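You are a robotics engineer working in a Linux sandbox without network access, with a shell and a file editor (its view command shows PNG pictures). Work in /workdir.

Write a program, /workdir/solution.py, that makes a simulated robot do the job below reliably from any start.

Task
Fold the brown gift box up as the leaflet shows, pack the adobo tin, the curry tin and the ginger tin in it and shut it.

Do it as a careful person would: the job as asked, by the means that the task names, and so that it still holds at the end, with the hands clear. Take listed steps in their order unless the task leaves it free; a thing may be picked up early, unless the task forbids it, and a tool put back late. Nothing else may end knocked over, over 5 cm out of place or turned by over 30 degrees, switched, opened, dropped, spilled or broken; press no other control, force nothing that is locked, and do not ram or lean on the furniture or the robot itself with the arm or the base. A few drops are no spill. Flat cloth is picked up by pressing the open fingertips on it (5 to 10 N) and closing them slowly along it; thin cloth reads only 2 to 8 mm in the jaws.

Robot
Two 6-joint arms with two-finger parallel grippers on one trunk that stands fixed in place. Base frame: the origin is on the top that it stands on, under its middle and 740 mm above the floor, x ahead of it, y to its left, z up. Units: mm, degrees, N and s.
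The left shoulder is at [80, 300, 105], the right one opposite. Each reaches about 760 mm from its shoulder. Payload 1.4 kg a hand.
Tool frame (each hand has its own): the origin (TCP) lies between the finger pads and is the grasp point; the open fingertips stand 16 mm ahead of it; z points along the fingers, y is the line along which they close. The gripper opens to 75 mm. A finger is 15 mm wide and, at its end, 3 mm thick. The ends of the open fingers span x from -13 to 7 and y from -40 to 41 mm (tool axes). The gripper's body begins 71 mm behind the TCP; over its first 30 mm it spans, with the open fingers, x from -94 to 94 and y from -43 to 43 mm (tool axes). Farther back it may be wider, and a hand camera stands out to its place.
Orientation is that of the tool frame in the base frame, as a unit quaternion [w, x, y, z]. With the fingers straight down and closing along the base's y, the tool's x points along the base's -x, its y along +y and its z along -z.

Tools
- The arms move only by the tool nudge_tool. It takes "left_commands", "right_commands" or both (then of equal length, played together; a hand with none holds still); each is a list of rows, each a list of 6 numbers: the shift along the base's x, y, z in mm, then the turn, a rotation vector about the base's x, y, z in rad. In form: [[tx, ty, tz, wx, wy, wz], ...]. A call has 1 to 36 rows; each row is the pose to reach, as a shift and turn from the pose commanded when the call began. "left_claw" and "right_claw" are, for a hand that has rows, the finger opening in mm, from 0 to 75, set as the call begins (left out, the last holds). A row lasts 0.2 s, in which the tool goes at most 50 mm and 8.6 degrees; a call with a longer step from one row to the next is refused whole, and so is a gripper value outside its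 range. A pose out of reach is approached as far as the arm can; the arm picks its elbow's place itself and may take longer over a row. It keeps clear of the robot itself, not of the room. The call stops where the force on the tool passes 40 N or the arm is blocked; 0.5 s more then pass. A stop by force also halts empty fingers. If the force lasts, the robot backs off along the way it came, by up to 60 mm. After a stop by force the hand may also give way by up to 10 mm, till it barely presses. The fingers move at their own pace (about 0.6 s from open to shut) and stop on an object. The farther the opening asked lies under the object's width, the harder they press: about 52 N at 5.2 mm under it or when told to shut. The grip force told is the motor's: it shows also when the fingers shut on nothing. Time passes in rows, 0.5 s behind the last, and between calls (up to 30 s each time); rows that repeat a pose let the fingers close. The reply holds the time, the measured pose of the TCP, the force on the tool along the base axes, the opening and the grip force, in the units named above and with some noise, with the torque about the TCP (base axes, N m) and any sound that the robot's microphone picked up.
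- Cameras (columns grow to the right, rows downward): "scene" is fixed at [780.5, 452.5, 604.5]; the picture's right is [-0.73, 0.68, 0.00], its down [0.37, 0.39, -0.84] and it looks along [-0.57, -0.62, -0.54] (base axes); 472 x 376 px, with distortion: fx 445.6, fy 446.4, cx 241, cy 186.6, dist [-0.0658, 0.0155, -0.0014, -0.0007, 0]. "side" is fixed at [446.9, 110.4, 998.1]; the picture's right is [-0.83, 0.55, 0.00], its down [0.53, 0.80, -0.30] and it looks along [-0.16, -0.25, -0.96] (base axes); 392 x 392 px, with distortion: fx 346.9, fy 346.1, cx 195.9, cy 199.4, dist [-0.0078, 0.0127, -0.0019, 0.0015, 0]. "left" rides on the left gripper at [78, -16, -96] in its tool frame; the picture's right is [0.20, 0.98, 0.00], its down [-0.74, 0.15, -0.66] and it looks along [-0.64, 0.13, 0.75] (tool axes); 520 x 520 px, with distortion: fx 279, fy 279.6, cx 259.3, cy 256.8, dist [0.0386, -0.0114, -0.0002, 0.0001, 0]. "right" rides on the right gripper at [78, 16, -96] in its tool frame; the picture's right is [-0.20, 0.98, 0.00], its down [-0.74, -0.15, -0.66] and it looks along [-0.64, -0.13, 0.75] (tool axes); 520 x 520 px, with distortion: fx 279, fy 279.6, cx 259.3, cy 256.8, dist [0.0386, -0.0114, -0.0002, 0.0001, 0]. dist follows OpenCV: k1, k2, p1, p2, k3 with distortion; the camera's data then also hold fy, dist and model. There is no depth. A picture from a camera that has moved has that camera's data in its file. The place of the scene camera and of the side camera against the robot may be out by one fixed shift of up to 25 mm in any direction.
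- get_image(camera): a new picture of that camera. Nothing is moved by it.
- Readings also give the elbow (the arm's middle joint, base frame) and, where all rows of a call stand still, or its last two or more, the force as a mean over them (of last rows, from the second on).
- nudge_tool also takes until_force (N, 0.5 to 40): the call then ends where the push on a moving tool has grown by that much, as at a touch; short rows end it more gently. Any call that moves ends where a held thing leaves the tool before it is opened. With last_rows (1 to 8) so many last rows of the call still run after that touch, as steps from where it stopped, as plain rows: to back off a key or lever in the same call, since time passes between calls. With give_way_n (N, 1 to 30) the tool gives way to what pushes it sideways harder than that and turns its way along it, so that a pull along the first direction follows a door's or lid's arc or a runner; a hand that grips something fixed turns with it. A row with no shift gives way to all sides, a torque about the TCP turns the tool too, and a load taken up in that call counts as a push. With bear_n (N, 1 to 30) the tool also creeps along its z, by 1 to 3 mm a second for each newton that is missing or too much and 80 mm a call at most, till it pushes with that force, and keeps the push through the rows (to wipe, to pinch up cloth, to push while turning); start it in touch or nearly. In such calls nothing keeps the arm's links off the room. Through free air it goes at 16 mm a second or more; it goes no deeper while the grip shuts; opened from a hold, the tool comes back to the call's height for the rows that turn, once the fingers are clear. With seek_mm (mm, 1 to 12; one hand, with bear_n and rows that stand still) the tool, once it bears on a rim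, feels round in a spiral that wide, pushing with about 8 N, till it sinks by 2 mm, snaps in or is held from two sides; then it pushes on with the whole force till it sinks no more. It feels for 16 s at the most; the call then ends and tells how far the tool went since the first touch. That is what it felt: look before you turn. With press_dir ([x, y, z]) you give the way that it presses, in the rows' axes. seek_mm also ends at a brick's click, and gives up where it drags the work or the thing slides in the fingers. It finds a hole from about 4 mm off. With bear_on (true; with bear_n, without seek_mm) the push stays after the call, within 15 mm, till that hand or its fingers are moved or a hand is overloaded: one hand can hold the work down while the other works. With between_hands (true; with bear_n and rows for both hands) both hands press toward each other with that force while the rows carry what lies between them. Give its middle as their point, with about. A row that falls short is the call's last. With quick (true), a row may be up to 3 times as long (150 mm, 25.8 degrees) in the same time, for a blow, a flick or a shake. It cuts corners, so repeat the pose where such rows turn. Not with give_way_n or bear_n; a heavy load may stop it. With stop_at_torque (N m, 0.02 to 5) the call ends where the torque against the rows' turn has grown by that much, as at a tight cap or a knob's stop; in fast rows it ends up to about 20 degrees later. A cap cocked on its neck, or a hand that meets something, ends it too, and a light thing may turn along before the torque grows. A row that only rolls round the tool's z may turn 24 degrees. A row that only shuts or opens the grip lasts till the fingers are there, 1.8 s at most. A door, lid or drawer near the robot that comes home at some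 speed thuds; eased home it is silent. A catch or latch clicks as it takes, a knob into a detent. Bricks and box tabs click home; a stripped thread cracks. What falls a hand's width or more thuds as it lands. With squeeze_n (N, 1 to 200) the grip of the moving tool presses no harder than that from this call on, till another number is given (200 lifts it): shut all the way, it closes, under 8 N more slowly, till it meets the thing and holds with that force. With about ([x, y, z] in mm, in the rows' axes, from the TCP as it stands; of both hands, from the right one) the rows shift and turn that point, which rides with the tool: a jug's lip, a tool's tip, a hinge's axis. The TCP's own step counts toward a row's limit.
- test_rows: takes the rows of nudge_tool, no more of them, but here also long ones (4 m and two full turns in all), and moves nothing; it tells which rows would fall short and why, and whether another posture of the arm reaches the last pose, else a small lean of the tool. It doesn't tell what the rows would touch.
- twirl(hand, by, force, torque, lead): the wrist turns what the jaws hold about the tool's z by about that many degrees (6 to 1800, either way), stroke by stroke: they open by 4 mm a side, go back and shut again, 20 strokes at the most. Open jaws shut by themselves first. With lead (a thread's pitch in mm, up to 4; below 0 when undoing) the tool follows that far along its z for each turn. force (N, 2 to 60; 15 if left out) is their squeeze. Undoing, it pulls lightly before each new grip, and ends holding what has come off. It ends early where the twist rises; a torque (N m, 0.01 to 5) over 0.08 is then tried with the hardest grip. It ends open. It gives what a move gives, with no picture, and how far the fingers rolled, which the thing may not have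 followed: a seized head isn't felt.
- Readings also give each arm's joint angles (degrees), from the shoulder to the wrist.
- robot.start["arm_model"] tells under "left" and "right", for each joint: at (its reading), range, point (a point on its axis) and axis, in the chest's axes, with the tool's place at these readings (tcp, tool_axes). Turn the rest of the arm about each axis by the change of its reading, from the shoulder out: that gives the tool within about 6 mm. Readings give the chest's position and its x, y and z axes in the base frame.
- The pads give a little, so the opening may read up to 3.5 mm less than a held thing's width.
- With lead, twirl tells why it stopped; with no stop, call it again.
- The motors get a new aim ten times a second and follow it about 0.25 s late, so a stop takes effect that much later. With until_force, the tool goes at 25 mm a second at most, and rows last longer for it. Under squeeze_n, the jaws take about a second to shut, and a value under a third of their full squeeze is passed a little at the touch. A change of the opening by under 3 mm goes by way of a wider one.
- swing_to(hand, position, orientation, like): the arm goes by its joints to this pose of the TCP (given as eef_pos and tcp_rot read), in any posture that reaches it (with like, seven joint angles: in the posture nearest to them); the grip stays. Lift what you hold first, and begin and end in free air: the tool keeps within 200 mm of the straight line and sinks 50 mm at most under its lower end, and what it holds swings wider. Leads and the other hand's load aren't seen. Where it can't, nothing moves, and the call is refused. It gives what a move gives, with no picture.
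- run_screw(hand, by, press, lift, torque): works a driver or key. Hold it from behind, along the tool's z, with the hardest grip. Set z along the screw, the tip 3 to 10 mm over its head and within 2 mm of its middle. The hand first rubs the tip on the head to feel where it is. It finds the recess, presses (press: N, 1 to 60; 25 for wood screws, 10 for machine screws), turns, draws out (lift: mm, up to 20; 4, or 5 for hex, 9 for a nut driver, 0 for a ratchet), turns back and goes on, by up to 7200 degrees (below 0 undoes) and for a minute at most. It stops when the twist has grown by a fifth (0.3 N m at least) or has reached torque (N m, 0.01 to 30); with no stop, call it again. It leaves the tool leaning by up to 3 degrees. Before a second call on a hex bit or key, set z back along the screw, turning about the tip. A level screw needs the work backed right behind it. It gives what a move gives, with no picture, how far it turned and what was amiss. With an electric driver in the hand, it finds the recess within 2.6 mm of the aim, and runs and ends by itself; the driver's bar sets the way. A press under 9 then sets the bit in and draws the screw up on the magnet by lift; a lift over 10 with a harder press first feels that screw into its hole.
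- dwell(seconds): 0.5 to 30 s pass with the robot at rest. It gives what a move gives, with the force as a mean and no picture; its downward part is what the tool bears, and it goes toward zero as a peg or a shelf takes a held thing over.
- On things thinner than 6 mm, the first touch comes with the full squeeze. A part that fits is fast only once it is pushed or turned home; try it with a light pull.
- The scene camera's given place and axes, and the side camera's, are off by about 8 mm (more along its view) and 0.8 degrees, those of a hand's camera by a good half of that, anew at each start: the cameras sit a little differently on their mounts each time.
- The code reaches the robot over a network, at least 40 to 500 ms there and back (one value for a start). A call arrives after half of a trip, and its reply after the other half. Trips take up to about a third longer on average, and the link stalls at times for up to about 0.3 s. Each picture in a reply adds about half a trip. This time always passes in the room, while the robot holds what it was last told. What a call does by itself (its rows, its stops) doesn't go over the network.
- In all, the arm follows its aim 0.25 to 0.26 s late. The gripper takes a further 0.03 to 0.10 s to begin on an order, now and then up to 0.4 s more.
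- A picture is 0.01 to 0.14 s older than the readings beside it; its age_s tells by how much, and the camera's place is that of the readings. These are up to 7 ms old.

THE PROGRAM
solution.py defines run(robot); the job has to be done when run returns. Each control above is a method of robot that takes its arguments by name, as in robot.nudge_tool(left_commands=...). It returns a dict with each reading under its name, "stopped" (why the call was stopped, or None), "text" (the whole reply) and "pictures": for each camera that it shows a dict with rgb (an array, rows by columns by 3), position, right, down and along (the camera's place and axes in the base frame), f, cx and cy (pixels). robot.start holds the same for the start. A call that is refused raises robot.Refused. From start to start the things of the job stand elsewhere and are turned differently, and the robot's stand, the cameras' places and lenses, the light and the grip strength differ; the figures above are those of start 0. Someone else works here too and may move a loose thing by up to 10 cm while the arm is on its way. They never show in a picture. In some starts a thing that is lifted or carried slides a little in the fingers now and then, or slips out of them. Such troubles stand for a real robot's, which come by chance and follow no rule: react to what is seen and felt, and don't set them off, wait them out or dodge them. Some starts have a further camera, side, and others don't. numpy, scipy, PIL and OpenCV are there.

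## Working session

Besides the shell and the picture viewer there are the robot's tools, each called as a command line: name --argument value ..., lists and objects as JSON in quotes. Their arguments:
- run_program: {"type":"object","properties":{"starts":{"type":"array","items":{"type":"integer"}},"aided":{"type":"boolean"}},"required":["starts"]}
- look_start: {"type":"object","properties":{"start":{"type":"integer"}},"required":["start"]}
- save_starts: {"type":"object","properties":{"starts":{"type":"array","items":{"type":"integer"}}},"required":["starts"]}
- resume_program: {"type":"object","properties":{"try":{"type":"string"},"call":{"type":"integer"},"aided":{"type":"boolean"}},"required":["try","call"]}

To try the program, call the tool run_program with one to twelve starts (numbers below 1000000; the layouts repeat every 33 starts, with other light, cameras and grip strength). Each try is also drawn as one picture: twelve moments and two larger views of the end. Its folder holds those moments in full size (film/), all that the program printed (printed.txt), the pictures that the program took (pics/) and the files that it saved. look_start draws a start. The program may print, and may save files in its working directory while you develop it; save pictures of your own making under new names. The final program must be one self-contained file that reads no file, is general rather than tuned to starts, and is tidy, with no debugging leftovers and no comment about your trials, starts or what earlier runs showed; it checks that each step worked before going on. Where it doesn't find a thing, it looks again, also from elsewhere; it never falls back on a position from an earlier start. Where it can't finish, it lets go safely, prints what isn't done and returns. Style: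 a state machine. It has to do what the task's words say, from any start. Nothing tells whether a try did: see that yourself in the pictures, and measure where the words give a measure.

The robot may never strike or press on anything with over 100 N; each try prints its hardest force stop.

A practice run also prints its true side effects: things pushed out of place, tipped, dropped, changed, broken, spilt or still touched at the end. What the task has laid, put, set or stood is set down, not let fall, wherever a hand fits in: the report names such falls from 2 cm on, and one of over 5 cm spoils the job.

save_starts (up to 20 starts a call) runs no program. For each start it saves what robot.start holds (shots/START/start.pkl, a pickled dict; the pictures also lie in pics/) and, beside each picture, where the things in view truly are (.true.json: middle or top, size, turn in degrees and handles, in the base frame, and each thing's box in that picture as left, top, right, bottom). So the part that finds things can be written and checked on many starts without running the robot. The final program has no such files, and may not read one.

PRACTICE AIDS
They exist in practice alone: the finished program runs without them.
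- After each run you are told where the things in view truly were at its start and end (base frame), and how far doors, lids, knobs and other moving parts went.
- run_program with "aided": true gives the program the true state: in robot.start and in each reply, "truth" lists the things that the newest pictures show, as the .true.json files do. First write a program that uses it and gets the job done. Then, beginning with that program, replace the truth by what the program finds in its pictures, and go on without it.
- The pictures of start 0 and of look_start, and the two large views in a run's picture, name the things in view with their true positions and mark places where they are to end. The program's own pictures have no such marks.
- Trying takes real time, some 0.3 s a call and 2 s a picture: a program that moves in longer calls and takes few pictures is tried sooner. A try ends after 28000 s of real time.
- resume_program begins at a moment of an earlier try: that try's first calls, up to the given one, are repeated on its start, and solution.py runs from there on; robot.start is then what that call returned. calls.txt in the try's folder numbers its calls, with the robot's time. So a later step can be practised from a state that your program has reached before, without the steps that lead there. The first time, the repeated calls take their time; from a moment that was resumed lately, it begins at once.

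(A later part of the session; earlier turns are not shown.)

```bash
cd /workdir && cat src/f_aims.py
```

```text
# ----------------------------------------------------------------------------------------------------------- gestures
# All aims are given in the box's frame (f, u, z), for a hand that works from the box's +u side.

class Stroke(NamedTuple):
    """A move through aims, with the finger opening that is set as it begins and the seconds to wait at its end."""
    aims: list
    claw: float = None
    mm: float = 25
    hold: int = 2
    wait: int = 0


def shutting(aim, mm=6):
    return Stroke([aim], claw=0, mm=mm, hold=4)


def aims_of(*gestures):
    return [aim for gesture in gestures for stroke in gesture for aim in stroke.aims]


def rising(degrees):
    """The direction that rises by this angle from +f, and beyond 90 degrees sinks toward -f."""
    return np.array([cosd(degrees), 0, sind(degrees)])


def poke(f, u, z, inward, backward=0, roll=0, force=(0, 0, 0), held=TIP):
    """Fingers from above, leaning inward and backward; their jaws close along u at roll 0 and along f at roll 90."""
    fingers = unit([-np.tan(np.radians(backward)), -np.tan(np.radians(inward)), -1])
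    return Aim.of(np.array([f, u, z], float), fingers, np.cross([sind(roll), -cosd(roll), 0], fingers), force, held=held)


def ear_aim(ear, skew, wall=0, depth=38, height=30, offset=(0, 0, 0), force=(0, 0, 0), moment=(0, 0, 0)):
    """A grip on the front ear from its free end, with the ear and the front wall at these angles."""
    out = ALONG * cosd(ear) + rising(wall + 90) * sind(ear)
    point = np.array([64, 100, 2]) + rising(wall) * height + out * depth + offset
    return Aim.of(point, rising(wall) * sind(skew) - out * cosd(skew), -rising(wall), force, moment, TCP)


DRAG_SPOTS = [Aim.of(np.array([f, u, 4.0]), -UP, camera) for u in (0, -60, 60) for f in (-15, -45) for camera in (ALONG, -ALONG)]
EAR_SPOT = np.array([50, 130, 0])
TAKE_EAR = [Stroke([ear_aim(45, 30, offset=(0, 45, 40))], claw=60),
            Stroke([ear_aim(45, 30, offset=(0, 45, -10)), ear_aim(45, 30, offset=(0, 0, -10))], mm=12),
            shutting(ear_aim(45, 30), 25)]
LIFT_EAR = [Stroke([ear_aim(70, 30, offset=(0, 0, 6)), ear_aim(90, 30, offset=(0, 0, 6))], mm=15)]
BEND_FRONT = [Stroke([ear_aim(85, -5, wall, 34, 26, force=(0, 0, -3), moment=(0, -0.5, 0)) for wall in (14, 30, 46, 62)], mm=15, hold=4)]


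def take_raised_ear(angle):
    aim = ear_aim(max(angle, 45), -5, 0, 40, 26)
    return [Stroke([aim.backed(45)], claw=34), Stroke([aim], mm=12), shutting(ear_aim(80, -5, 0, 34, 26))]


def wall_aim(u, skew, camera, force=(0, 0, 0)):
    """A grip on the upright front wall from above."""
    return Aim.of(np.array([64, u, 36.0]), ALONG * sind(skew) - UP * cosd(skew), camera * ALONG, force)


HOLD_FRONT = wall_aim(60, -28, -1)
TURNING_GRIP = (35, 0)


def take_wall(angle, u, skew, camera):
    """Straddles the front wall at its present angle and scoops it upright while the jaws shut."""
    aim = wall_aim(u, skew, camera)
    out = AHEAD * max(0, 64 * cosd(angle) - 25)
    return [Stroke([aim.shifted(out).backed(60)], claw=75),
            Stroke([aim.shifted(out + UP * 64 * (sind(angle) - 1))], mm=12),
            shutting(aim.pushing((0, 0, -3)))]


def lid_aim(wall, lid=0, along=100, u=66, skew=30, dip=0, above=0, held=TIP):
    """A grip on the lid from its free corner, over the wing, with the back wall and the lid at these angles."""
    out, normal = rising(180 - wall - lid), rising(90 - wall - lid)
    point = np.array([-64, u, 2]) + 65 * rising(180 - wall) + along * out + above * normal
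    return Aim.of(point, -(ALONG * cosd(skew) + out * sind(skew)) * cosd(dip) - normal * sind(dip), -out, held=held)


def lower_finger(*place):
    return lid_aim(*place, held=TIP - 37.5 * ALONG)


WING_SPOT = np.array([-207, 180, 0])
TAKE_FLAT_LID = [Stroke([lower_finger(0, 0, 78, 185, 0, 35, 50)], claw=75),
                 Stroke([lower_finger(0, 0, 78, u, 0, 35, -16) for u in (180, 122)], mm=15),
                 Stroke([lower_finger(25, 10, 78, 118, 10, 15, -5), lower_finger(25, 10, 85, 110, 20, 5, -5),
                         lower_finger(30, 12, 100, 65, 30, 0, -8)], mm=15),
                 shutting(lid_aim(33, 6), 8)]


def take_raised_lid(wall, lid):
    return [Stroke([lid_aim(wall, lid).backed(110)], claw=60), Stroke([lid_aim(wall, lid)]), shutting(lid_aim(wall, lid))]


def loaded_lid(grip, wall, down, ahead):
    """A grip on the lid with a force that acts on the back wall's top, so that the lid's own crease stays straight."""
    force, top = np.array([ahead, 0, -down]), np.array([-64, grip.tip[1], 2]) + 65 * rising(180 - wall)
    return grip.pushing(force, np.cross(top - grip.tip, force) / 1000)


def raise_lid(start):
    return [Stroke([loaded_lid(lid_aim(wall), wall, down, ahead) for wall, down, ahead in ((45, 1, 2), (70, 3, 3), (92, 9, 3))
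                    if wall > min(start, 80)], mm=20)]


def crease_back(grip):
    """Swings a grip on the lid round the back wall's crease as far over as that goes, and back to upright."""
    start = math.degrees(math.atan2(-grip.axes[2, 0], grip.axes[0, 0]))

    def at(wall, down, ahead=0):
        return loaded_lid(grip.turned(turn(ALONG * (wall - start)), np.array([-64, 0, 2])), wall, down, ahead)
    return [Stroke([at(105, 10, 3), at(120, 10, 2), at(135, 10, 1), at(145, 11)], mm=15, wait=45),
            Stroke([at(120, 7), at(100, 4), at(88, 2)], mm=20)]


def behind_ear(end, angle, radius):
    """The point (f, u) just outside the front (end 1) or back (end -1) ear of an upright wall."""
    return np.array([end * (64 - radius * sind(angle) + 4 * cosd(angle)), 100 + radius * cosd(angle) + 4 * sind(angle)])


def sweep_ears(inward, backward, start=0):
    """Pushes the back ear, which may be bent back to this angle, and the front ear round with the shut fingertips."""
    back = [poke(*behind_ear(-1, angle, radius) - (6, 0), 35, 57, max(lean, backward), -lean / 1.6, (cosd(angle), -1.3 * sind(angle), 0))
            for angle, radius, lean in ((0, 38, 0), (30, 42, 5), (60, 44, 15), (85, 44, 26), (115, 42, 38))]
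    behind = min(-105, behind_ear(-1, start, 62)[0] - 16)
    front = [poke(*behind_ear(1, angle, 42), 28, inward, 0, 90, (-cosd(angle), -sind(angle), 0)) for angle in (0, 30, 60, 100)]
    return [Stroke([poke(behind - 5, 195, 70, 57, backward)], claw=0),
            Stroke([poke(behind - 7, 170, 40, 57, backward), poke(behind, 136, 35, 57, backward)]),
            Stroke(back, mm=12, hold=12),
            Stroke([poke(-10, 160, 50, 50, 10), poke(30, 165, 95, inward, 0, 90), poke(95, 142, 90, inward, 0, 90)]),
            Stroke([poke(95, 138, 28, inward, 0, 90), *front], mm=15, hold=10),
            Stroke([poke(10, 155, 28, inward, 0, 90)])]


CREASE_EARS = [Stroke([poke(-4, 155, 25, 38, 0, 90)], claw=66),
               Stroke([poke(-4, u, 25, 38, 0, 90, (0, -push, 0)) for u, push in ((125, 0), (100, 3.5), (75, 3))], mm=12),
               Stroke([poke(-6, 55, 25, 35, 0, 90, (0, -1.5, 0))], claw=75, mm=8, hold=4, wait=25),
               Stroke([poke(0, 100, 25, 38, 0, 90), poke(0, 160, 35, 38, 0, 90)], claw=66)]
NUDGE_BACK = [Stroke([poke(-110, 170, 50, 60)], claw=0),
              Stroke([poke(-110, 90, 48, 60), poke(-75, 90, 48, 60), poke(-68, 90, 48, 60, force=(3, 0, 0))], mm=12),
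              Stroke([poke(-95, 90, 48, 60), poke(-100, 170, 50, 60)], mm=12)]


def lift_side(backward):
    """Gets the shut fingertips under the side wall's free end, and raises the wall on them."""
    return [Stroke([poke(0, 265, 50, 45, backward)], claw=0),
            Stroke([poke(0, 265, 12, 48, backward), poke(0, 215, 12, 50, backward)], mm=15),
            Stroke([poke(0, 205, 45, 50, backward)], mm=10),
            Stroke([poke(0, u, z, inward, 20, force=(0, -push, lift)) for u, z, inward, push, lift in
                    ((175, 75, 48, 0.7, 0.7), (145, 85, 42, 1.2, 0.5), (115, 95, 35, 1.7, 0))], mm=12)]


def over_top(angle, inward, gap, push=2.5):
    """The inner one of the open fingers pushes the inner wall round the wall's top."""
    return poke(0, 100 - 45 * sind(angle), 67 + 45 * cosd(angle), inward, 28, force=(0, -push * cosd(angle), -push * sind(angle)),
                held=TIP + gap / 2 * ALONG)


ROLL_SIDE = [Stroke([over_top(-8, 35, 60, 1.5)], claw=60, mm=10),
             Stroke([over_top(30, 28, 60), over_top(60, 18, 60), over_top(90, 10, 60)], mm=10),
             Stroke([over_top(120, 6, 50)], claw=50, mm=10, hold=0),
             Stroke([poke(0, 90, 30, 6, 28, force=(0, 0, -1))], claw=34, mm=10)]
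RESUME_ROLL = [Stroke([poke(0, 125, 115, 35, 28, held=TIP + 30 * ALONG)], claw=60),
               Stroke([poke(0, u, 80, lean, 28, held=TIP + 30 * ALONG) for u, lean in ((110, 35), (60, 28))] + [over_top(90, 10, 60)], mm=10),
               *ROLL_SIDE[2:]]


def pinch_side(height):
    return [Stroke([poke(0, 100, height, 0, 28)], mm=10), Stroke([poke(0, 100, height, 0, 28)], claw=0, hold=6)]


SINK_SIDE = [Stroke([poke(0, 100, 26, 0, 28, force=(0, 0, -13))], mm=4, hold=3)]
PRESS_SIDE = [Stroke([poke(15, 100, 90, 15, 25)]), Stroke([poke(5, 82, 80, 45, 20)], claw=0),
              Stroke([poke(0, 82, 55, 45, 20), poke(0, 82, 50, 45, 20, force=(0, 0, -13))], mm=6, hold=3),
              Stroke([poke(0, 82, 55, 45, 20), poke(10, 120, 120, 40, 20)])]
SIDE_GRIP = poke(17, 100, 25, 0, 25)
TAKE_SIDE = [Stroke([poke(45, 104, 95, 12, 25)], claw=45), Stroke([SIDE_GRIP]), shutting(SIDE_GRIP)]

TIN_GRIP = np.array([0, 0, 8.0])
TIN_SPOTS = np.array([(3, -60), (3, -8), (3, 43)], float)
TIN_SLIDE = 17


def put_tin(f, u):
    """The way in from beside the box, down onto its base and along that to a spot."""
    lean = np.interp(u, (-59, 45), (25, 12))

    def at(z, more=0, ahead=0, short=TIN_SLIDE, push=0):
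        return poke(f + ahead, u + short + max(0, z - 30) * (32 - u) / 160, z, lean + more, 0, 90, (0, 0, -push), TIN_GRIP)
    gate = poke(45, 170 + 0.47 * (32 - u), 105, lean + 15, 0, 90, held=TIN_GRIP)
    return [gate, at(100, 12, 15 - f), at(55, 3), at(25), at(16), at(15, short=0), at(14, short=0, push=2)]


def on_lid(lid, along, u, hinge=-66):
    """A point of the lid, which leans forward from upright by this angle."""
    return np.array([hinge, u, 67]) + along * rising(90 - lid)


def wing_aim(wing, lid, slant, along=80, depth=30, push=0):
    """A grip on the lid's wing from its free corner."""
    up, out = rising(90 - lid), ALONG * cosd(wing) + rising(-lid) * sind(wing)
    point = on_lid(lid, along, 92, np.interp(lid, (-5, 15), (-69, -66))) + out * depth
    return Aim.of(point, -out * cosd(slant) - up * sind(slant), out * sind(slant) - up * cosd(slant), (0, 0, -push))


def take_wing(lid, slant, wing=0):
    def before(along, depth, ahead):
        aim = wing_aim(max(wing, 25), lid, slant)
        return aim.shifted(wing_aim(wing, lid, slant, along, depth).tip + ahead * ramp(wing, 25, 0) * AHEAD - aim.tip)
    return [Stroke([before(95, 90, 12)], claw=70 if wing < 25 else 45), Stroke([before(80, 30, 8)], mm=15),
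            shutting(wing_aim(max(wing, 22), lid, slant), 25)]


def lower_lid(start, push):
    """Sets the shut fingertips on the lid's outside, follows it round its crease and ends with this push."""
    def at(lid, above=0, down=0):
        f, u, z = on_lid(lid, 110, np.interp(start, (50, 65), (76, 45))) + (2.5 + above) * rising(180 - lid)
        return poke(f, u, z, 48, -12, 75, (0, 0, -down))
    end = np.interp(push, (3, 8), (88, 91))
    return [Stroke([at(start - 2, 28)], claw=0), Stroke([at(start), at(start + 1, down=1.5)], mm=12),
            Stroke([*(at(lid, down=2.5) for lid in np.linspace(start, end, 6)[1:]), at(end, down=push)], mm=8, hold=10),
            Stroke([at(86), at(76, 5), at(66, 25)], mm=12)]


STEADY = [Stroke([poke(-35, 125, 120, 25, 15)], claw=0), Stroke([poke(-35, 110, 76, 25, 15)]),
          Stroke([poke(-35, 96, 73, 25, 15), *(poke(-35, 97, 68, 25, 15, force=(0, 0, -push)) for push in (2, 11))], mm=6)]


def flap_aim(flap, lid, pull=0.0, moment=0.0):
    """A grip on the tuck flap from its side."""
    out = rising(90 - lid - flap)
    return Aim.of(on_lid(lid, 125.3, 76) + 38 * out, out * sind(13) - ALONG * cosd(13), out, pull * rising(180 - lid), (0, moment, 0))


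def take_flap(lid, flap=0):
    aim = flap_aim(max(flap, 19), lid)
    around = aim.shifted(flap_aim(flap, lid).tip - aim.tip)
    return [Stroke([around.shifted((0, 55, 8))], claw=40), Stroke([around.shifted((0, 0, 5))]),
            shutting(aim.shifted(flap_aim(max(flap, 19), lid - 3).tip - aim.tip))]


def tuck_flap(start=0):
    """Lifts the lid by its flap, bends the flap down, lowers it in behind the front wall and draws the fingers out."""
    return [Stroke([flap_aim(max(start, 28), 58, 1.4, 0.12), flap_aim(max(start, 50), 48, 2, 0.13)]),
            Stroke([flap_aim(flap, 48, 2, 0.03 + 0.002 * flap) for flap in np.linspace(max(start, 50), 108, 7)], hold=6),
            Stroke([flap_aim(108, 54, 1, 0.24), flap_aim(108, 60, 1, 0.24)], mm=8),
            Stroke([flap_aim(flap, lid, 0.3, 0.24) for flap, lid in ((107, 64), (106, 67), (104, 70))], mm=8),
            Stroke([flap_aim(95, 70, 0, 0.05)], mm=6),
            Stroke([flap_aim(95, 70)], claw=11),
            Stroke([flap_aim(95, 69).backed(25), flap_aim(95, 67).backed(60)], mm=8)]
```

```bash
cd /workdir && cat src/g_worker.py
```

```text
# ------------------------------------------------------------------------------------------------------------ working

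class Need(NamedTuple):
    """Aims that a hand has to reach from one side of the box."""
    hand: str
    aims: list
    side: int = 0


class Worker:
    """Looks at the table, gets the hands about on it and moves the box to where they can work on it.

    The near arm is the one on whose side the box is worked on, and the far arm is the other.
    """
    BASE_CORNERS = np.array([(f, u, 0) for f in (-64, 64) for u in (-103, 103)], float)
    BOARD_BALLS = np.array([(f, u, -18) for f in (-25, 25) for u in np.linspace(-115, 115, 8)])

    def __init__(self, robot):
        self.body = Body(robot)
        self.world = World(self.body.arms)
        self.random = np.random.default_rng(1)
        self.views = {camera: View(camera, picture, self.body.joints(camera) if camera in HANDS else None, self.body.shape(camera))
                      for camera, picture in robot.start["pictures"].items()}
        self.fixed = [camera for camera in ("side", "scene") if camera in self.views]
        self.tins, self.board, self.edge = {}, None, None
        self.near, self.far, self.holders = "right", "left", []

    def look(self, *cameras):
        """Takes pictures and corrects the estimate with them; gives how well the best one fits."""
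        for camera in cameras:
            self.views[camera] = self.body.picture(camera)
        return max(self.world.correct(self.views[camera]) or 0 for camera in cameras)

    def things(self, board=True):
        centres = np.vstack([*self.tins.values(), *(self.board.points(self.BOARD_BALLS) if board and self.board else ()), (0, 0, -99)])
        return Balls(centres, np.full(len(centres), 28.0))

    def planner(self, hand, gap=None, load=None, board=True):
        across = np.r_[self.things().centres[:, 1], -SIDE[self.near] * 490, -SIDE[self.far] * 320]
        bounds = np.array([(-110, across.min() - 130), (900, across.max() + 130)])
        return Planner(self.body, hand, self.world.box(), self.things(board), bounds, max(self.body.gap(hand), gap or 0), load)

    def follow(self, hand, corners, claw):
        """Goes along a way; where the hand sets out from close by something, the fingers move only at the end."""
        cramped = claw is not None and self.planner(hand, claw).clearance(self.body.joints(hand)) < 12
        self.body.follow(hand, corners, None if cramped else claw)
        if cramped:
            self.body.grip(hand, claw, hold=0)

    def travel(self, hand, aim, claw=None, margin=25, load=None):
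        self.follow(hand, self.planner(hand, claw, load).way(self.body.arms[hand].reach(aim), margin, self.random), claw)

    def park(self, hand):
        """Takes a hand to its own side, out of the other's way."""
        spots = [(x, y, z) for z in (130, 170) for y in ((470, 400, 330) if hand == self.near else (330, 300)) for x in (290, 240)]
        for x, y, z in spots:
            place = np.array([x, -SIDE[hand] * y, z], float)
            aim = Aim.of(place, -UP, self.body.arms[hand].foot - place)
            if self.planner(hand).clearance(self.body.arms[hand].solve(aim)[0]) > 25:
                break
        if norm(self.body.aim(hand).place - aim.place) > 20:
            self.travel(hand, aim)

    def viewpoints(self, hand, targets, distances, margin):
        """Free and reachable joint readings at which a hand's camera faces one of these points."""
        count = 1500
        tilt, heading, roll = self.random.uniform([0, 0, 0], [65, 360, 360], (count, 3)).T
        axes = turn_about(2, heading) @ turn_about(1, 180 - tilt) @ turn_about(2, roll)
        distance = self.random.uniform(*distances, count)
        seen = np.c_[78 - 0.26 * distance, np.zeros(count), 0.97 * distance - 96]
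        places = targets[self.random.integers(len(targets), size=count)] - np.einsum("nij,nj->ni", axes, seen)
        joints, room = self.body.arms[hand].solve(Aim(places, axes))
        joints = joints[room > 8]
        return joints[self.planner(hand, 75).clearance(joints) > margin] if len(joints) else joints

    def visit(self, hand, choices, worth, margin):
        """Goes to the best of these viewpoints to which there is a way; gives whether there was one."""
        for best in np.argsort(worth)[::-1][:4]:
            try:
                corners = self.planner(hand, 75).way(choices[best], margin, self.random)
            except Trouble:
                continue
            self.follow(hand, corners, 75)
            return True
        return False

    def effort(self, hand, joints):
        return norm((joints - self.body.joints(hand)) * Planner.LEVERS)

    def inspect(self, hand, parts, margin=35):
        """Takes a picture from the viewpoint that tells most about these values; gives how well it fits."""
        choices = self.viewpoints(hand, self.world.box().rim(), (190, 340), margin)[:45]
        worth = [self.world.gain(self.views[hand].imagined(self.body.arms[hand], joints, self.body.shape(hand, joints)), parts)
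                 - 0.002 * self.effort(hand, joints) for joints in choices]
        return self.look(hand) if self.visit(hand, choices, worth, margin) else 0

    def locate(self, *hands, spread=6, rocking=0.3, creases=None):
        """Finds the box again and measures these creases, given with their expected angles; these hands take a close look."""
        creases = creases or {}
        self.world.expect_angles(creases, 8)
        views = [self.body.picture(camera) for camera in self.fixed]
        self.world.track(views, spread, rocking)
        for hand in hands:
            self.inspect(hand, np.r_[self.world.at["pose"], self.world.at["creases"]])
            views.append(self.views[hand])
        unseen = self.world.read_creases(views, creases)
        for hand in (hands * 2)[:2]:
            if unseen:
                self.inspect(hand, self.world.creases(*unseen))
                views.append(self.views[hand])
                unseen = self.world.read_creases(views, {name: creases[name] for name in unseen})
        if creases:
            self.world.correct(views[-1])

    def view_of(self, hand, target, margin=45):
        """A picture of a spot on the table, taken by a hand from a viewpoint near by."""
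        choices = self.viewpoints(hand, np.array([target]), (220, 360), margin)
        steepness = -self.body.arms[hand].true(choices).axes[:, 2] @ [-0.64, 0, 0.75]
        self.visit(hand, choices, steepness - 0.0005 * self.effort(hand, choices), margin)
        return self.world.orient(self.body.picture(hand))

    def frame(self, hand, side=0):
        return Frame(self.world.pose, side or SIDE[hand])

    def perform(self, hand, gesture, side=0):
        frame = self.frame(hand, side)
        for stroke in gesture:
            self.body.move(hand, *map(frame.place, stroke.aims), mm=stroke.mm, claw=stroke.claw, hold=stroke.hold)
            self.body.wait(stroke.wait)

    def make_room(self, hand, gesture, side):
        """Parks the other hand if it is idle and stands in the way of a gesture."""
        joints = np.array([self.body.arms[hand].reach(self.frame(hand, side).place(aim)) for aim in aims_of(gesture)])
        if OTHER[hand] not in self.holders and self.body.balls(hand, joints, 75).gap_to(self.body.balls(OTHER[hand])).min() < 45:
            self.park(OTHER[hand])

    def approach(self, hand, gesture, side=0, load=None):
        """Goes through free air to where a gesture begins, and makes sure from there that the box is still in its place."""
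        self.make_room(hand, gesture, side)
        for _ in range(3):
            before = self.world.pose
            self.travel(hand, self.frame(hand, side).place(gesture[0].aims[0]), gesture[0].claw, load=load)
            if not self.holders:
                self.locate(spread=1.5, rocking=0.1)
            if not load:
                self.look(hand)
            if norm((self.world.pose - before) * [1, 1, 2]) < 15:
                return
        raise Trouble("the box does not stay in its place")

    def do(self, hand, gesture, side=0):
        self.approach(hand, gesture, side)
        self.perform(hand, gesture, side)

    def check_grip(self, hand, what, least=0.8, most=5.0):
        if not least < self.body.gap(hand) < most:
            raise Trouble(f"the {hand} hand has not got {what}")

    def take(self, hand, gesture, what, least=0.8, most=5.0, side=0):
        self.do(hand, gesture, side)
        self.holders.append(hand)
        self.check_grip(hand, what, least, most)

    def detour(self, station):
        """A pose to pass through on the way to a station: midway, or turned earlier or later where that keeps the box clear."""
        now = self.world.pose
        vias = now + (station - now) * [(0.5, 0.5, 0.5), (0.6, 0.6, 0.2), (0.2, 0.2, 0.6)]
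        rooms = [self.floor_room(np.vstack([np.linspace(now, via, 5)[2:], np.linspace(via, station, 5)[1:3]])).min() for via in vias]
        return vias[(np.minimum(rooms, 10) + (4, 0, 0)).argmax()]

    def carry(self, hand, *stations, moment=0):
        """Slides the box through these poses by the grip that a hand has on it."""
        stations = stations if len(stations) > 1 else (self.detour(*stations), *stations)
        held = Frame(self.world.pose).local(self.body.aim(hand)).shifted(2 * UP).pushing(-1.5 * UP, moment * UP)
        self.body.move(hand, *(Frame(station).place(held) for station in stations), mm=15, degrees=6)
        self.world.expect_pose(stations[-1], 10, 1.5)
        self.check_grip(hand, "the box any more", 0.8, 14)

    def seat(self, hand, push):
        """Presses the box down on the table by the grip that a hand has on it, and keeps up this push."""
        aim = self.body.aim(hand)
        self.body.move(hand, aim.shifted(-8 * UP).pushing(-16 * UP))
        self.body.move(hand, aim.shifted((self.body.pose(hand).place[2] + 2 - aim.place[2]) * UP).pushing(-push * UP), hold=1)

    def leave(self, hand):
        self.holders = [holder for holder in self.holders if holder != hand]

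    def release(self, hand, claw=40, back=70, aside=(0, 0, 0)):
        self.leave(hand)
        self.body.relax(hand)
        self.body.grip(hand, claw, hold=0, squeeze_n=200)
        for share in (1, 0.7, 0.4):
            clear = self.body.aim(hand).backed(back * share)
            try:
                return self.body.move(hand, clear, clear.shifted(np.multiply(aside, share)), hold=1)
            except Stopped:
                return None
            except Trouble:
                continue

    def let_go(self, hands):
        """Frees hands from whatever they may hold or touch; the one that has held the box longest goes last."""
        for hand in sorted(hands, key=lambda hand: (self.holders + [hand]).index(hand), reverse=True):
            if hand in self.holders or self.planner(hand).clearance(self.body.joints(hand)) < 25:
                self.release(hand, min(75, self.body.gap(hand) + 30), 95 if hand in self.holders else 60, 15 * UP)

    def mirrored(self, pose):
        """A pose that is given for work on the robot's right, taken to the side where the work is."""
        x, y, yaw = pose
        return np.array([x, y, yaw] if self.near == "right" else [x, -y, 180 - yaw], float)

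    def rooms(self, poses, needs):
        """For each pose of the box, the room that is left to the arms' limits and to the things around."""
        rooms = []
        for hand, aims, side in needs:
            frames, planner = Frame(poses, side or SIDE[hand]), self.planner(hand)
            for aim in map(frames.place, aims):
                joints, room = self.body.arms[hand].solve(aim)
                rooms += [2.5 * room, planner.fixed_clearance(self.body.balls(hand, joints, 40)) + 8]
                if norm(aim.force).max() > 7:
                    command = self.body.strained(hand, joints, aim.force, aim.moment)
                    rooms.append(trunk_clearance(self.body.balls(hand, command, 40)) + 12)
        return rooms

    def floor_room(self, poses):
        """For each pose of the box, its distance from the board, the tins and what may stand behind the robot."""
        rims = Frame(poses).points(self.frame("right").inside(self.world.box().rim()[::6]))
        return np.minimum(Balls(rims, np.zeros(rims.shape[1])).gap_to(self.things()), rims[..., 0].min(-1) + 50)

    def station_rooms(self, poses, needs, jut):
        support = jut - self.edge.overhang(Frame(poses).points(self.BASE_CORNERS)).max(-1)
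        return [self.floor_room(poses), support + 25, *self.rooms(poses, needs)]

    def station(self, wish, needs, freedom=(90, 160, 22), overhang=None, sweep=(0,), jut=-8, stay=False):
        """The pose near a wished one that suits these needs best, and the room that it leaves.

        An overhang (point, least, most) keeps a point of the box so far beyond the table's edge.  With a sweep, the box is
        to be turned by each of those angles as well.  The base's corners may jut out over the edge by so much.  The box
        may be allowed to stay where it is if that is good enough.
        """
        now = self.world.pose
        if stay and np.min(self.station_rooms(now[None], needs, jut)) > 14:
            return now, 14
        best = wish = np.array([wish[0], wish[1], now[2] + wrapped(wish[2] - now[2])])
        for count, share in ((160, 1), (70, 0.4), (50, 0.15)):
            poses = best + self.random.uniform(-1, 1, (count, 3)) * freedom * share * (np.arange(count)[:, None] > 0)
            if overhang:
                beyond = self.edge.overhang(Frame(poses).point(overhang[0]))
                poses[:, :2] -= np.outer(beyond - np.clip(beyond, *overhang[1:]), self.edge.outward[:2])
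            rooms = [self.floor_room(now + (poses - now) * part) + 30 * (1 - part) for part in (0.35, 0.7)]
            rooms = np.minimum(rooms + [room for angle in sweep for room in self.station_rooms(poses + [0, 0, angle], needs, jut)], 25)
            scores = rooms.min(0) + rooms.mean(0) - norm((poses - wish) * [1, 1, 3]) / 25
            best = poses[scores.argmax()]
        return best, rooms.min(0)[scores.argmax()]
```

```bash
cd /workdir && cat tmp/tr.py && cat tmp/tb.py && for s in 2 1 24; do echo "== $s"; grep -n -i -E "fold_wings|press_lid|tuck|finish" runs/095_start$s/notes.txt | head -30; done
```

```text
"""tr.py run start from to [names] : per call, actual tip vs aim in the box frame"""
exec(open('dev/load.py').read())
run,s,a,b=map(int,sys.argv[1:5]); d=rdir(run,s); L=rlog(d); S=L['start'] if 'arm_model' in L['start'] else shot(s%33)
arms={h:Arm(S['arm_model'][h],np.array(S['chest position'])) for h in HANDS}; w=World(arms)
for e in L['log']:
    if not a<=e['n']<=b: continue
    w.set_mean(e['mean']); r=e['reply']
    if e['kind']=='get_image': print(e['n'],'pic',e['args']['camera']); continue
    t=f"{e['n']}"+(' dwell' if e['kind']=='dwell' else '')
    for h in HANDS:
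        if h+'_commands' in e['args']:
            F=Frame(w.pose,SIDE[h]); p=F.local(arms[h].true(rq(r,h))); g=F.local(arms[h].true(e['sent'][1][h][:6]))
            t+=f" {h[0]} tip{p.tip.round().astype(int)} off{(p.tip-g.tip).round().astype(int)} rot{turn_between(g.axes,p.axes).round().astype(int)} gap{r[h+'_finger_gap']:.1f}"+(f"<{e['args'][h+'_claw']:.0f}" if h+'_claw' in e['args'] else '')
    if 'squeeze_n' in e['args']: t+=f" sq{e['args']['squeeze_n']}"
    print(t,(r['stopped'] or '')[:60],'CLICK'*('click' in r['text']))
"""tb.py run start from to names: true box pose and angles per call, printed when they change"""
exec(open('dev/load.py').read())
run,s,a,b=map(int,sys.argv[1:5]); L=rlog(rdir(run,s)); last=''; out=[]
sh=lambda n:''.join(w[0] for w in n.replace('brown gift box ','').split())
for e in L['log']:
    if not a<=e['n']<=b: continue
    T={t['name']:t for t in e['reply'].get('truth') or []}; B=T.get('brown gift box')
    if not B: continue
    t=f"{B['centre'][0]:.0f},{B['centre'][1]:.0f},{B['yaw']%360:.0f}"+(f" t{B['tilt']}" if B['tilt'] else '')+''.join(f" {sh(n)}={v['now']:.0f}" for n,v in T.items() if 'now' in v and sh(n) in sys.argv[5:])
    if t!=last: out.append(f"{e['n']}{'l' if 'left_commands' in e['args'] else ''}{'r' if 'right_commands' in e['args'] else ''}: {t}")
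    last=t
print(' | '.join(out))
== 2
50:== 350 fold_wings
55:== 376 press_lid
57:== 396 tuck
59:== 421 press_lid
61:== 435 finish
== 1
45:== 339 fold_wings
50:== 365 press_lid
52:TROUBLE the crease 'lid' stands at only 22 degrees @ press_lid confirm
55:== 393 fold_wings
59:TROUBLE an arm fell short of its aim @ fold_wings take_wings approach travel follow follow play send
65:== 422 fold_wings
68:TROUBLE an arm fell short of its aim @ fold_wings take_wings approach travel follow follow play send
82:== 463 fold_wings
89:TROUBLE an arm fell short of its aim @ fold_wings take_wings approach travel follow follow play send
== 24
47:== 338 fold_wings
52:== 364 press_lid
55:TROUBLE the crease 'lid' stands at only 53 degrees @ press_lid confirm
58:== 393 press_lid
60:== 407 tuck
62:TROUBLE the crease 'flap' stands at only 57 degrees @ tuck confirm
65:== 440 tuck
67:== 465 press_lid
69:== 479 finish
```

```bash
cd /workdir && cat src/e_body.py
```

```text
# ------------------------------------------------------------------------------------------------------------- moving

class Body:
    """Sends joint paths as rows, with allowance for the joints' softness and friction.

    A path has one line for each step: six joint readings, then the force and the moment that the fingertips are to exert.
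    """
    STIFFNESS = np.array([80, 80, 80, 10, 10, 10.0])
    FRICTION = np.array([0.35, 0.2, 0.41, 0.62, 0.78, 0.68])
    LOAD_FRICTION = np.array([0, 1.0, 0.57, 0.31, 0, 0])
    DROOP = np.array([0, 0.12, -0.2, -0.15, -0.47, 0])

    def __init__(self, robot):
        self.robot, self.reply, self.clicks = robot, robot.start, 0
        self.arms = {hand: Arm(robot.start["arm_model"][hand], np.array(robot.start["chest position"])) for hand in HANDS}
        self.sent, self.goal, self.lead = {}, {}, {}
        self.take_over({hand: self.joints(hand) for hand in HANDS})

    def take_over(self, commands):
        """Goes on from these joint commands."""
        for hand, joints in commands.items():
            self.sent[hand], self.goal[hand], self.lead[hand] = joints, np.r_[joints, np.zeros(6)], np.zeros(6)

    def joints(self, hand):
        return np.array(self.reply[hand + "_joint angles"], float)[Arm.JOINTS]

    def gap(self, hand):
        return self.reply[hand + "_finger_gap"]

    def pose(self, hand):
        return self.arms[hand].true(self.joints(hand))

    def aim(self, hand):
        goal = self.goal[hand]
        return self.arms[hand].true(goal[:6]).pushing(goal[6:9], goal[9:])

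    def balls(self, hand, joints=None, gap=None):
        return arm_balls(self.arms[hand], hand, self.joints(hand) if joints is None else joints, self.gap(hand) if gap is None else gap)

    def shape(self, camera, joints=None):
        """What of the robot may stand in a camera's sight."""
        return TRUNK.joined(*(self.balls(hand, joints).part(GRIPPER) if hand == camera else self.balls(hand) for hand in HANDS))

    def picture(self, camera):
        picture = self.robot.get_image(camera=camera)["pictures"][camera]
        return View(camera, picture, self.joints(camera) if camera in HANDS else None, self.shape(camera))

    def wait(self, seconds):
        for start in range(0, seconds, 30):
            self.reply = self.robot.dwell(seconds=min(30, seconds - start))

    def strained(self, hand, joints, force, moment):
        """The joint command at which the arm, standing at these readings, exerts this force and moment."""
        arm = self.arms[hand]
        pose = arm.true(joints[..., None, :] + np.vstack([np.zeros(6), 0.01 * np.eye(6)]))
        shifts = (pose.tip[..., 1:, :] - pose.tip[..., :1, :]) / 1000
        turns = pose.axes[..., 1:, :, :] @ np.swapaxes(pose.axes[..., :1, :, :], -1, -2)
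        work = (shifts * force[..., None, :] + turns[..., [2, 0, 1], [1, 2, 0]] * moment[..., None, :]).sum(-1)
        return joints + np.degrees(work / math.radians(0.01) / self.STIFFNESS) + self.DROOP * arm.loads(joints)

    def friction(self, hand, joints):
        return self.FRICTION + self.LOAD_FRICTION * abs(self.arms[hand].loads(joints))

    def play(self, paths, claws=None, hold=2, **options):
        commands = {}
        for hand, path in paths.items():
            steps, lead, rows = np.array([self.goal[hand], *path]), self.lead[hand], []
            strained, limits = self.strained(hand, steps[:, :6], steps[:, 6:9], steps[:, 9:]), self.arms[hand].limits
            for last, command, band in zip(strained, strained[1:], self.friction(hand, steps[1:, :6])):
                lead = np.clip(lead + 3 * (command - last), np.minimum(-band, lead), np.maximum(band, lead))
                rows.append(np.clip(command + lead, limits[:, 0] + 0.5, limits[:, 1] - 0.5))
            commands[hand], self.lead[hand], self.goal[hand] = rows + rows[-1:] * hold, lead, path[-1]
        self.send(commands, claws, **options)

    def send(self, commands, claws=None, **options):
        """Plays joint commands to their end, and takes them up again after a harmless stop."""
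        count = max(map(len, commands.values()))
        commands = {hand: np.array([*rows, *[rows[-1]] * (count - len(rows))]) for hand, rows in commands.items()}
        options.update({hand + "_claw": claw for hand, claw in (claws or {}).items() if claw is not None})
        gaps, stops = {hand: self.gap(hand) for hand in HANDS if hand + "_claw" not in options}, 0
        while count:
            commands = {hand: np.vstack([self.sent[hand], rows]) for hand, rows in commands.items()}
            parts = np.max([self.parts(hand, rows, 46, 8) for hand, rows in commands.items()], axis=0)
            commands, before = {hand: subdivided(rows, parts) for hand, rows in commands.items()}, dict(self.sent)
            self.nudge({hand: rows[:36] for hand, rows in commands.items()}, options)
            options, done = {}, 36
            if self.reply["stopped"] or "short by" in self.reply["text"]:
                stops += 1
                commands = {hand: np.tile(before[hand], (parts.sum(), 1)) for hand in HANDS} | commands
                done = self.after_stop(commands, gaps) if self.reply["stopped"] else self.after_shortfall(commands, before)
                if done is None or stops > 4:
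                    self.take_over(self.sent)
                    raise Stopped(self.reply["stopped"] or "an arm fell short of its aim")
            commands, count = {hand: rows[done:] for hand, rows in commands.items()}, max(0, parts.sum() - done)

    def nudge(self, commands, options):
        for hand, rows in commands.items():
            start, poses = self.arms[hand].read(self.sent[hand]), self.arms[hand].read(rows)
            options[hand + "_commands"] = np.c_[poses.place - start.place, np.radians(turn_between(start.axes, poses.axes))].tolist()
        try:
            self.reply = self.robot.nudge_tool(**options)
        except self.robot.Refused as refusal:
            self.take_over(self.sent)
            raise Stopped(str(refusal)) from refusal
        self.sent.update({hand: rows[-1] for hand, rows in commands.items()})
        self.clicks += self.reply["text"].count("click")

    def after_stop(self, commands, gaps):
        """How many rows are done at a stop at which a hand only lost touch or was strained too far; else None."""
        strain = re.search(r"row (\d+) \((left|right) hand\): the arm was blocked", self.reply["stopped"])
        touch = re.search(r"row (\d+).*held thing left", self.reply["stopped"])
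        self.sent = {hand: self.joints(hand) for hand in HANDS}
        if touch and all(self.gap(hand) > 0.8 * gap - 0.3 for hand, gap in gaps.items()):
            return int(touch[1]) - 1
        if strain and norm(self.goal[strain[2]][6:9]) > 6:
            rows, row = commands[strain[2]], int(strain[1]) - 1
            rows[row:] += 0.15 * (self.joints(strain[2]) - rows[row])
            return row
        return None

    def after_shortfall(self, commands, before):
        """Notes where the commands stand after a row fell short; gives how many rows are done if it was by little."""
        hand, row, mm, degrees = re.search(r"(left|right) hand out of reach.*?row (\d+).*short by ([\d.]+) mm and ([\d.]+)",
                                           self.reply["text"]).groups()
        rows, row = commands[hand], int(row) - 1
        ends = np.array([rows[row], rows[row - 1] if row else before[hand]])
        share = min(1, float(mm) / max(1, norm(np.subtract(*self.arms[hand].read(ends).place))))
        rows[norm(rows - ends[0]) < 0.01] = ends[0] + (ends[1] - ends[0]) * share
        self.sent = {hand: commands[hand][row].copy() for hand in HANDS}
        return row + 1 if float(mm) < 15 and float(degrees) < 6 else None

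    def parts(self, hand, joints, mm, degrees):
        """Into how many rows each step between joint readings has to be cut."""
        poses = self.arms[hand].read(joints)
        shifts, turns = norm(np.diff(poses.place, axis=0)), norm(turn_between(poses.axes[:-1], poses.axes[1:]))
        return np.ceil(np.maximum(np.maximum(shifts / mm, turns / degrees), 1)).astype(int)

    def line(self, hand, aims, mm=25, degrees=5):
        """The path that takes the tool through these aims in straight lines."""
        path, last = [], self.aim(hand)
        for aim in aims:
            count = math.ceil(max(1, norm(aim.place - last.place) / mm, norm(turn_between(last.axes, aim.axes)) / degrees,
                                  norm(aim.force - last.force) / 3))
            for step in (last.toward(aim, (i + 1) / count) for i in range(count)):
                path.append(np.r_[self.arms[hand].reach(step), step.force, step.moment])
            last = aim
        return path

    def move(self, hand, *aims, mm=25, degrees=5, claw=None, hold=2, **options):
        self.play({hand: self.line(hand, aims, mm, degrees)}, {hand: claw}, hold, **options)

    def follow(self, hand, corners, claw=None):
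        """Goes through free air along straight lines in joint space."""
        path = []
        for start, end in zip([self.goal[hand][:6], *corners], corners):
            fine = np.linspace(start, end, 9)
            count = max(self.parts(hand, fine, 40 / 8, 7 / 8))
            path += [*np.linspace(start, end, count + 1)[1:], end]
        self.play({hand: np.c_[path, np.zeros((len(path), 6))]}, {hand: claw}, 1)

    def grip(self, hand, claw, **options):
        self.play({hand: [self.goal[hand]] * 4}, {hand: claw}, **options)

    def relax(self, hand):
        """Lets the command come back to where the arm stands, so that it doesn't spring when it is freed."""
        joints = self.joints(hand)
        self.goal[hand], self.lead[hand] = np.r_[joints, np.zeros(6)], np.zeros(6)
        self.send({hand: np.linspace(self.sent[hand], joints, 4)[1:]})


def subdivided(rows, parts):
    return np.vstack([np.linspace(start, end, count + 1)[1:] for start, end, count in zip(rows, rows[1:], parts)])


class Planner:
    """Finds ways through free air for one arm, among the box, the tins and the rest of the robot."""
    LEVERS = np.array([6, 6, 5, 3.5, 3, 1.6])

    def __init__(self, body, hand, box, things, bounds, gap, load=None):
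        self.body, self.hand, self.box, self.things, self.bounds, self.gap, self.load = body, hand, box, things, bounds, gap, load
        self.arm, self.other = body.arms[hand], body.balls(OTHER[hand])

    def fixed_clearance(self, whole):
        """The room in millimetres between the arm and what stays where it is, beyond what the robot keeps free by itself."""
        moving, (low, high) = whole.part(MOVING), self.bounds
        walls = np.minimum(moving.centres[..., :2] - low, high - moving.centres[..., :2]).min(-1) - moving.radii
        return np.min([walls.min(-1), moving.gap_to(self.things), trunk_clearance(whole)], axis=0)

    def clearance(self, joints):
        whole = self.body.balls(self.hand, joints, self.gap)
        moving = whole.part(MOVING)
        rooms = [self.fixed_clearance(whole), (moving.centres[..., 2] - moving.radii).min(-1), self.box.gap_to(moving),
                 moving.gap_to(self.other) - 25]
        if self.load:
            load = Balls(self.arm.true(joints).tip[..., None, :], np.array([self.load]))
            rooms += [self.box.gap_to(load), load.gap_to(self.things)]
        return np.min(rooms, axis=0)

    def way(self, end, margin, random):
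        """Corners in joint space that lead from where the arm is aimed to these joint readings."""
        ends = np.array([self.body.goal[self.hand][:6], end])
        rooms = self.clearance(ends)

        def clear(joints):
            needed = np.minimum(margin, (rooms - 2 + 0.12 * norm((joints[:, None] - ends) * self.LEVERS)).min(1))
            return self.clearance(joints) >= needed

        def passable(start, stop):
            return clear(np.linspace(start, stop, 3 + int(norm((stop - start) * self.LEVERS) / 18))).all()

        if passable(*ends):
            return [end]
        for scatter in (12, 25, 45):
            nodes = self.vias(ends, scatter, random)
            nodes = np.vstack([ends, nodes[clear(nodes)][:110]])
            lengths, tried = norm((nodes[:, None] - nodes) * self.LEVERS) + 60, set()
            while len(tried) < 220:
                distances, before = dijkstra(lengths, indices=0, return_predecessors=True)
                if np.isinf(distances[1]):
                    break
                route = [1]
                while route[0]:
                    route.insert(0, before[route[0]])
                for pair in sorted(set(zip(route, route[1:])) - tried):
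                    tried.add(pair)
                    if not passable(*nodes[list(pair)]):
                        lengths[pair] = lengths[pair[::-1]] = np.inf
                        break
                else:
                    return list(nodes[route[1:]])
        if margin > 8:
            return self.way(end, margin / 2, random)
        raise Cramped(f"there is no free way for the {self.hand} arm")

    def vias(self, ends, scatter, random):
        """Joint readings to pass through: the ends backed off and lifted, and random ones round the way between them."""
        poses = [self.arm.true(joints) for joints in ends]
        near = [self.arm.solve(pose.backed(back).shifted(UP * lift)) for pose in poses
                for back, lift in ((40, 0), (80, 0), (0, 45), (0, 90), (50, 50), (90, 70))]
        near = np.vstack([*(joints for joints, room in near if room > 3), ends])
        first, second = near[random.integers(len(near), size=(2, 500))]
        between = first + (second - first) * random.uniform(size=(500, 1)) + random.normal(size=(500, 6)) * scatter * [0.7, 0.7, 0.7, 1, 1, 1]
        return np.vstack([near[:-2], np.clip(between, self.arm.limits[:, 0] + 6, self.arm.limits[:, 1] - 6)])
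```

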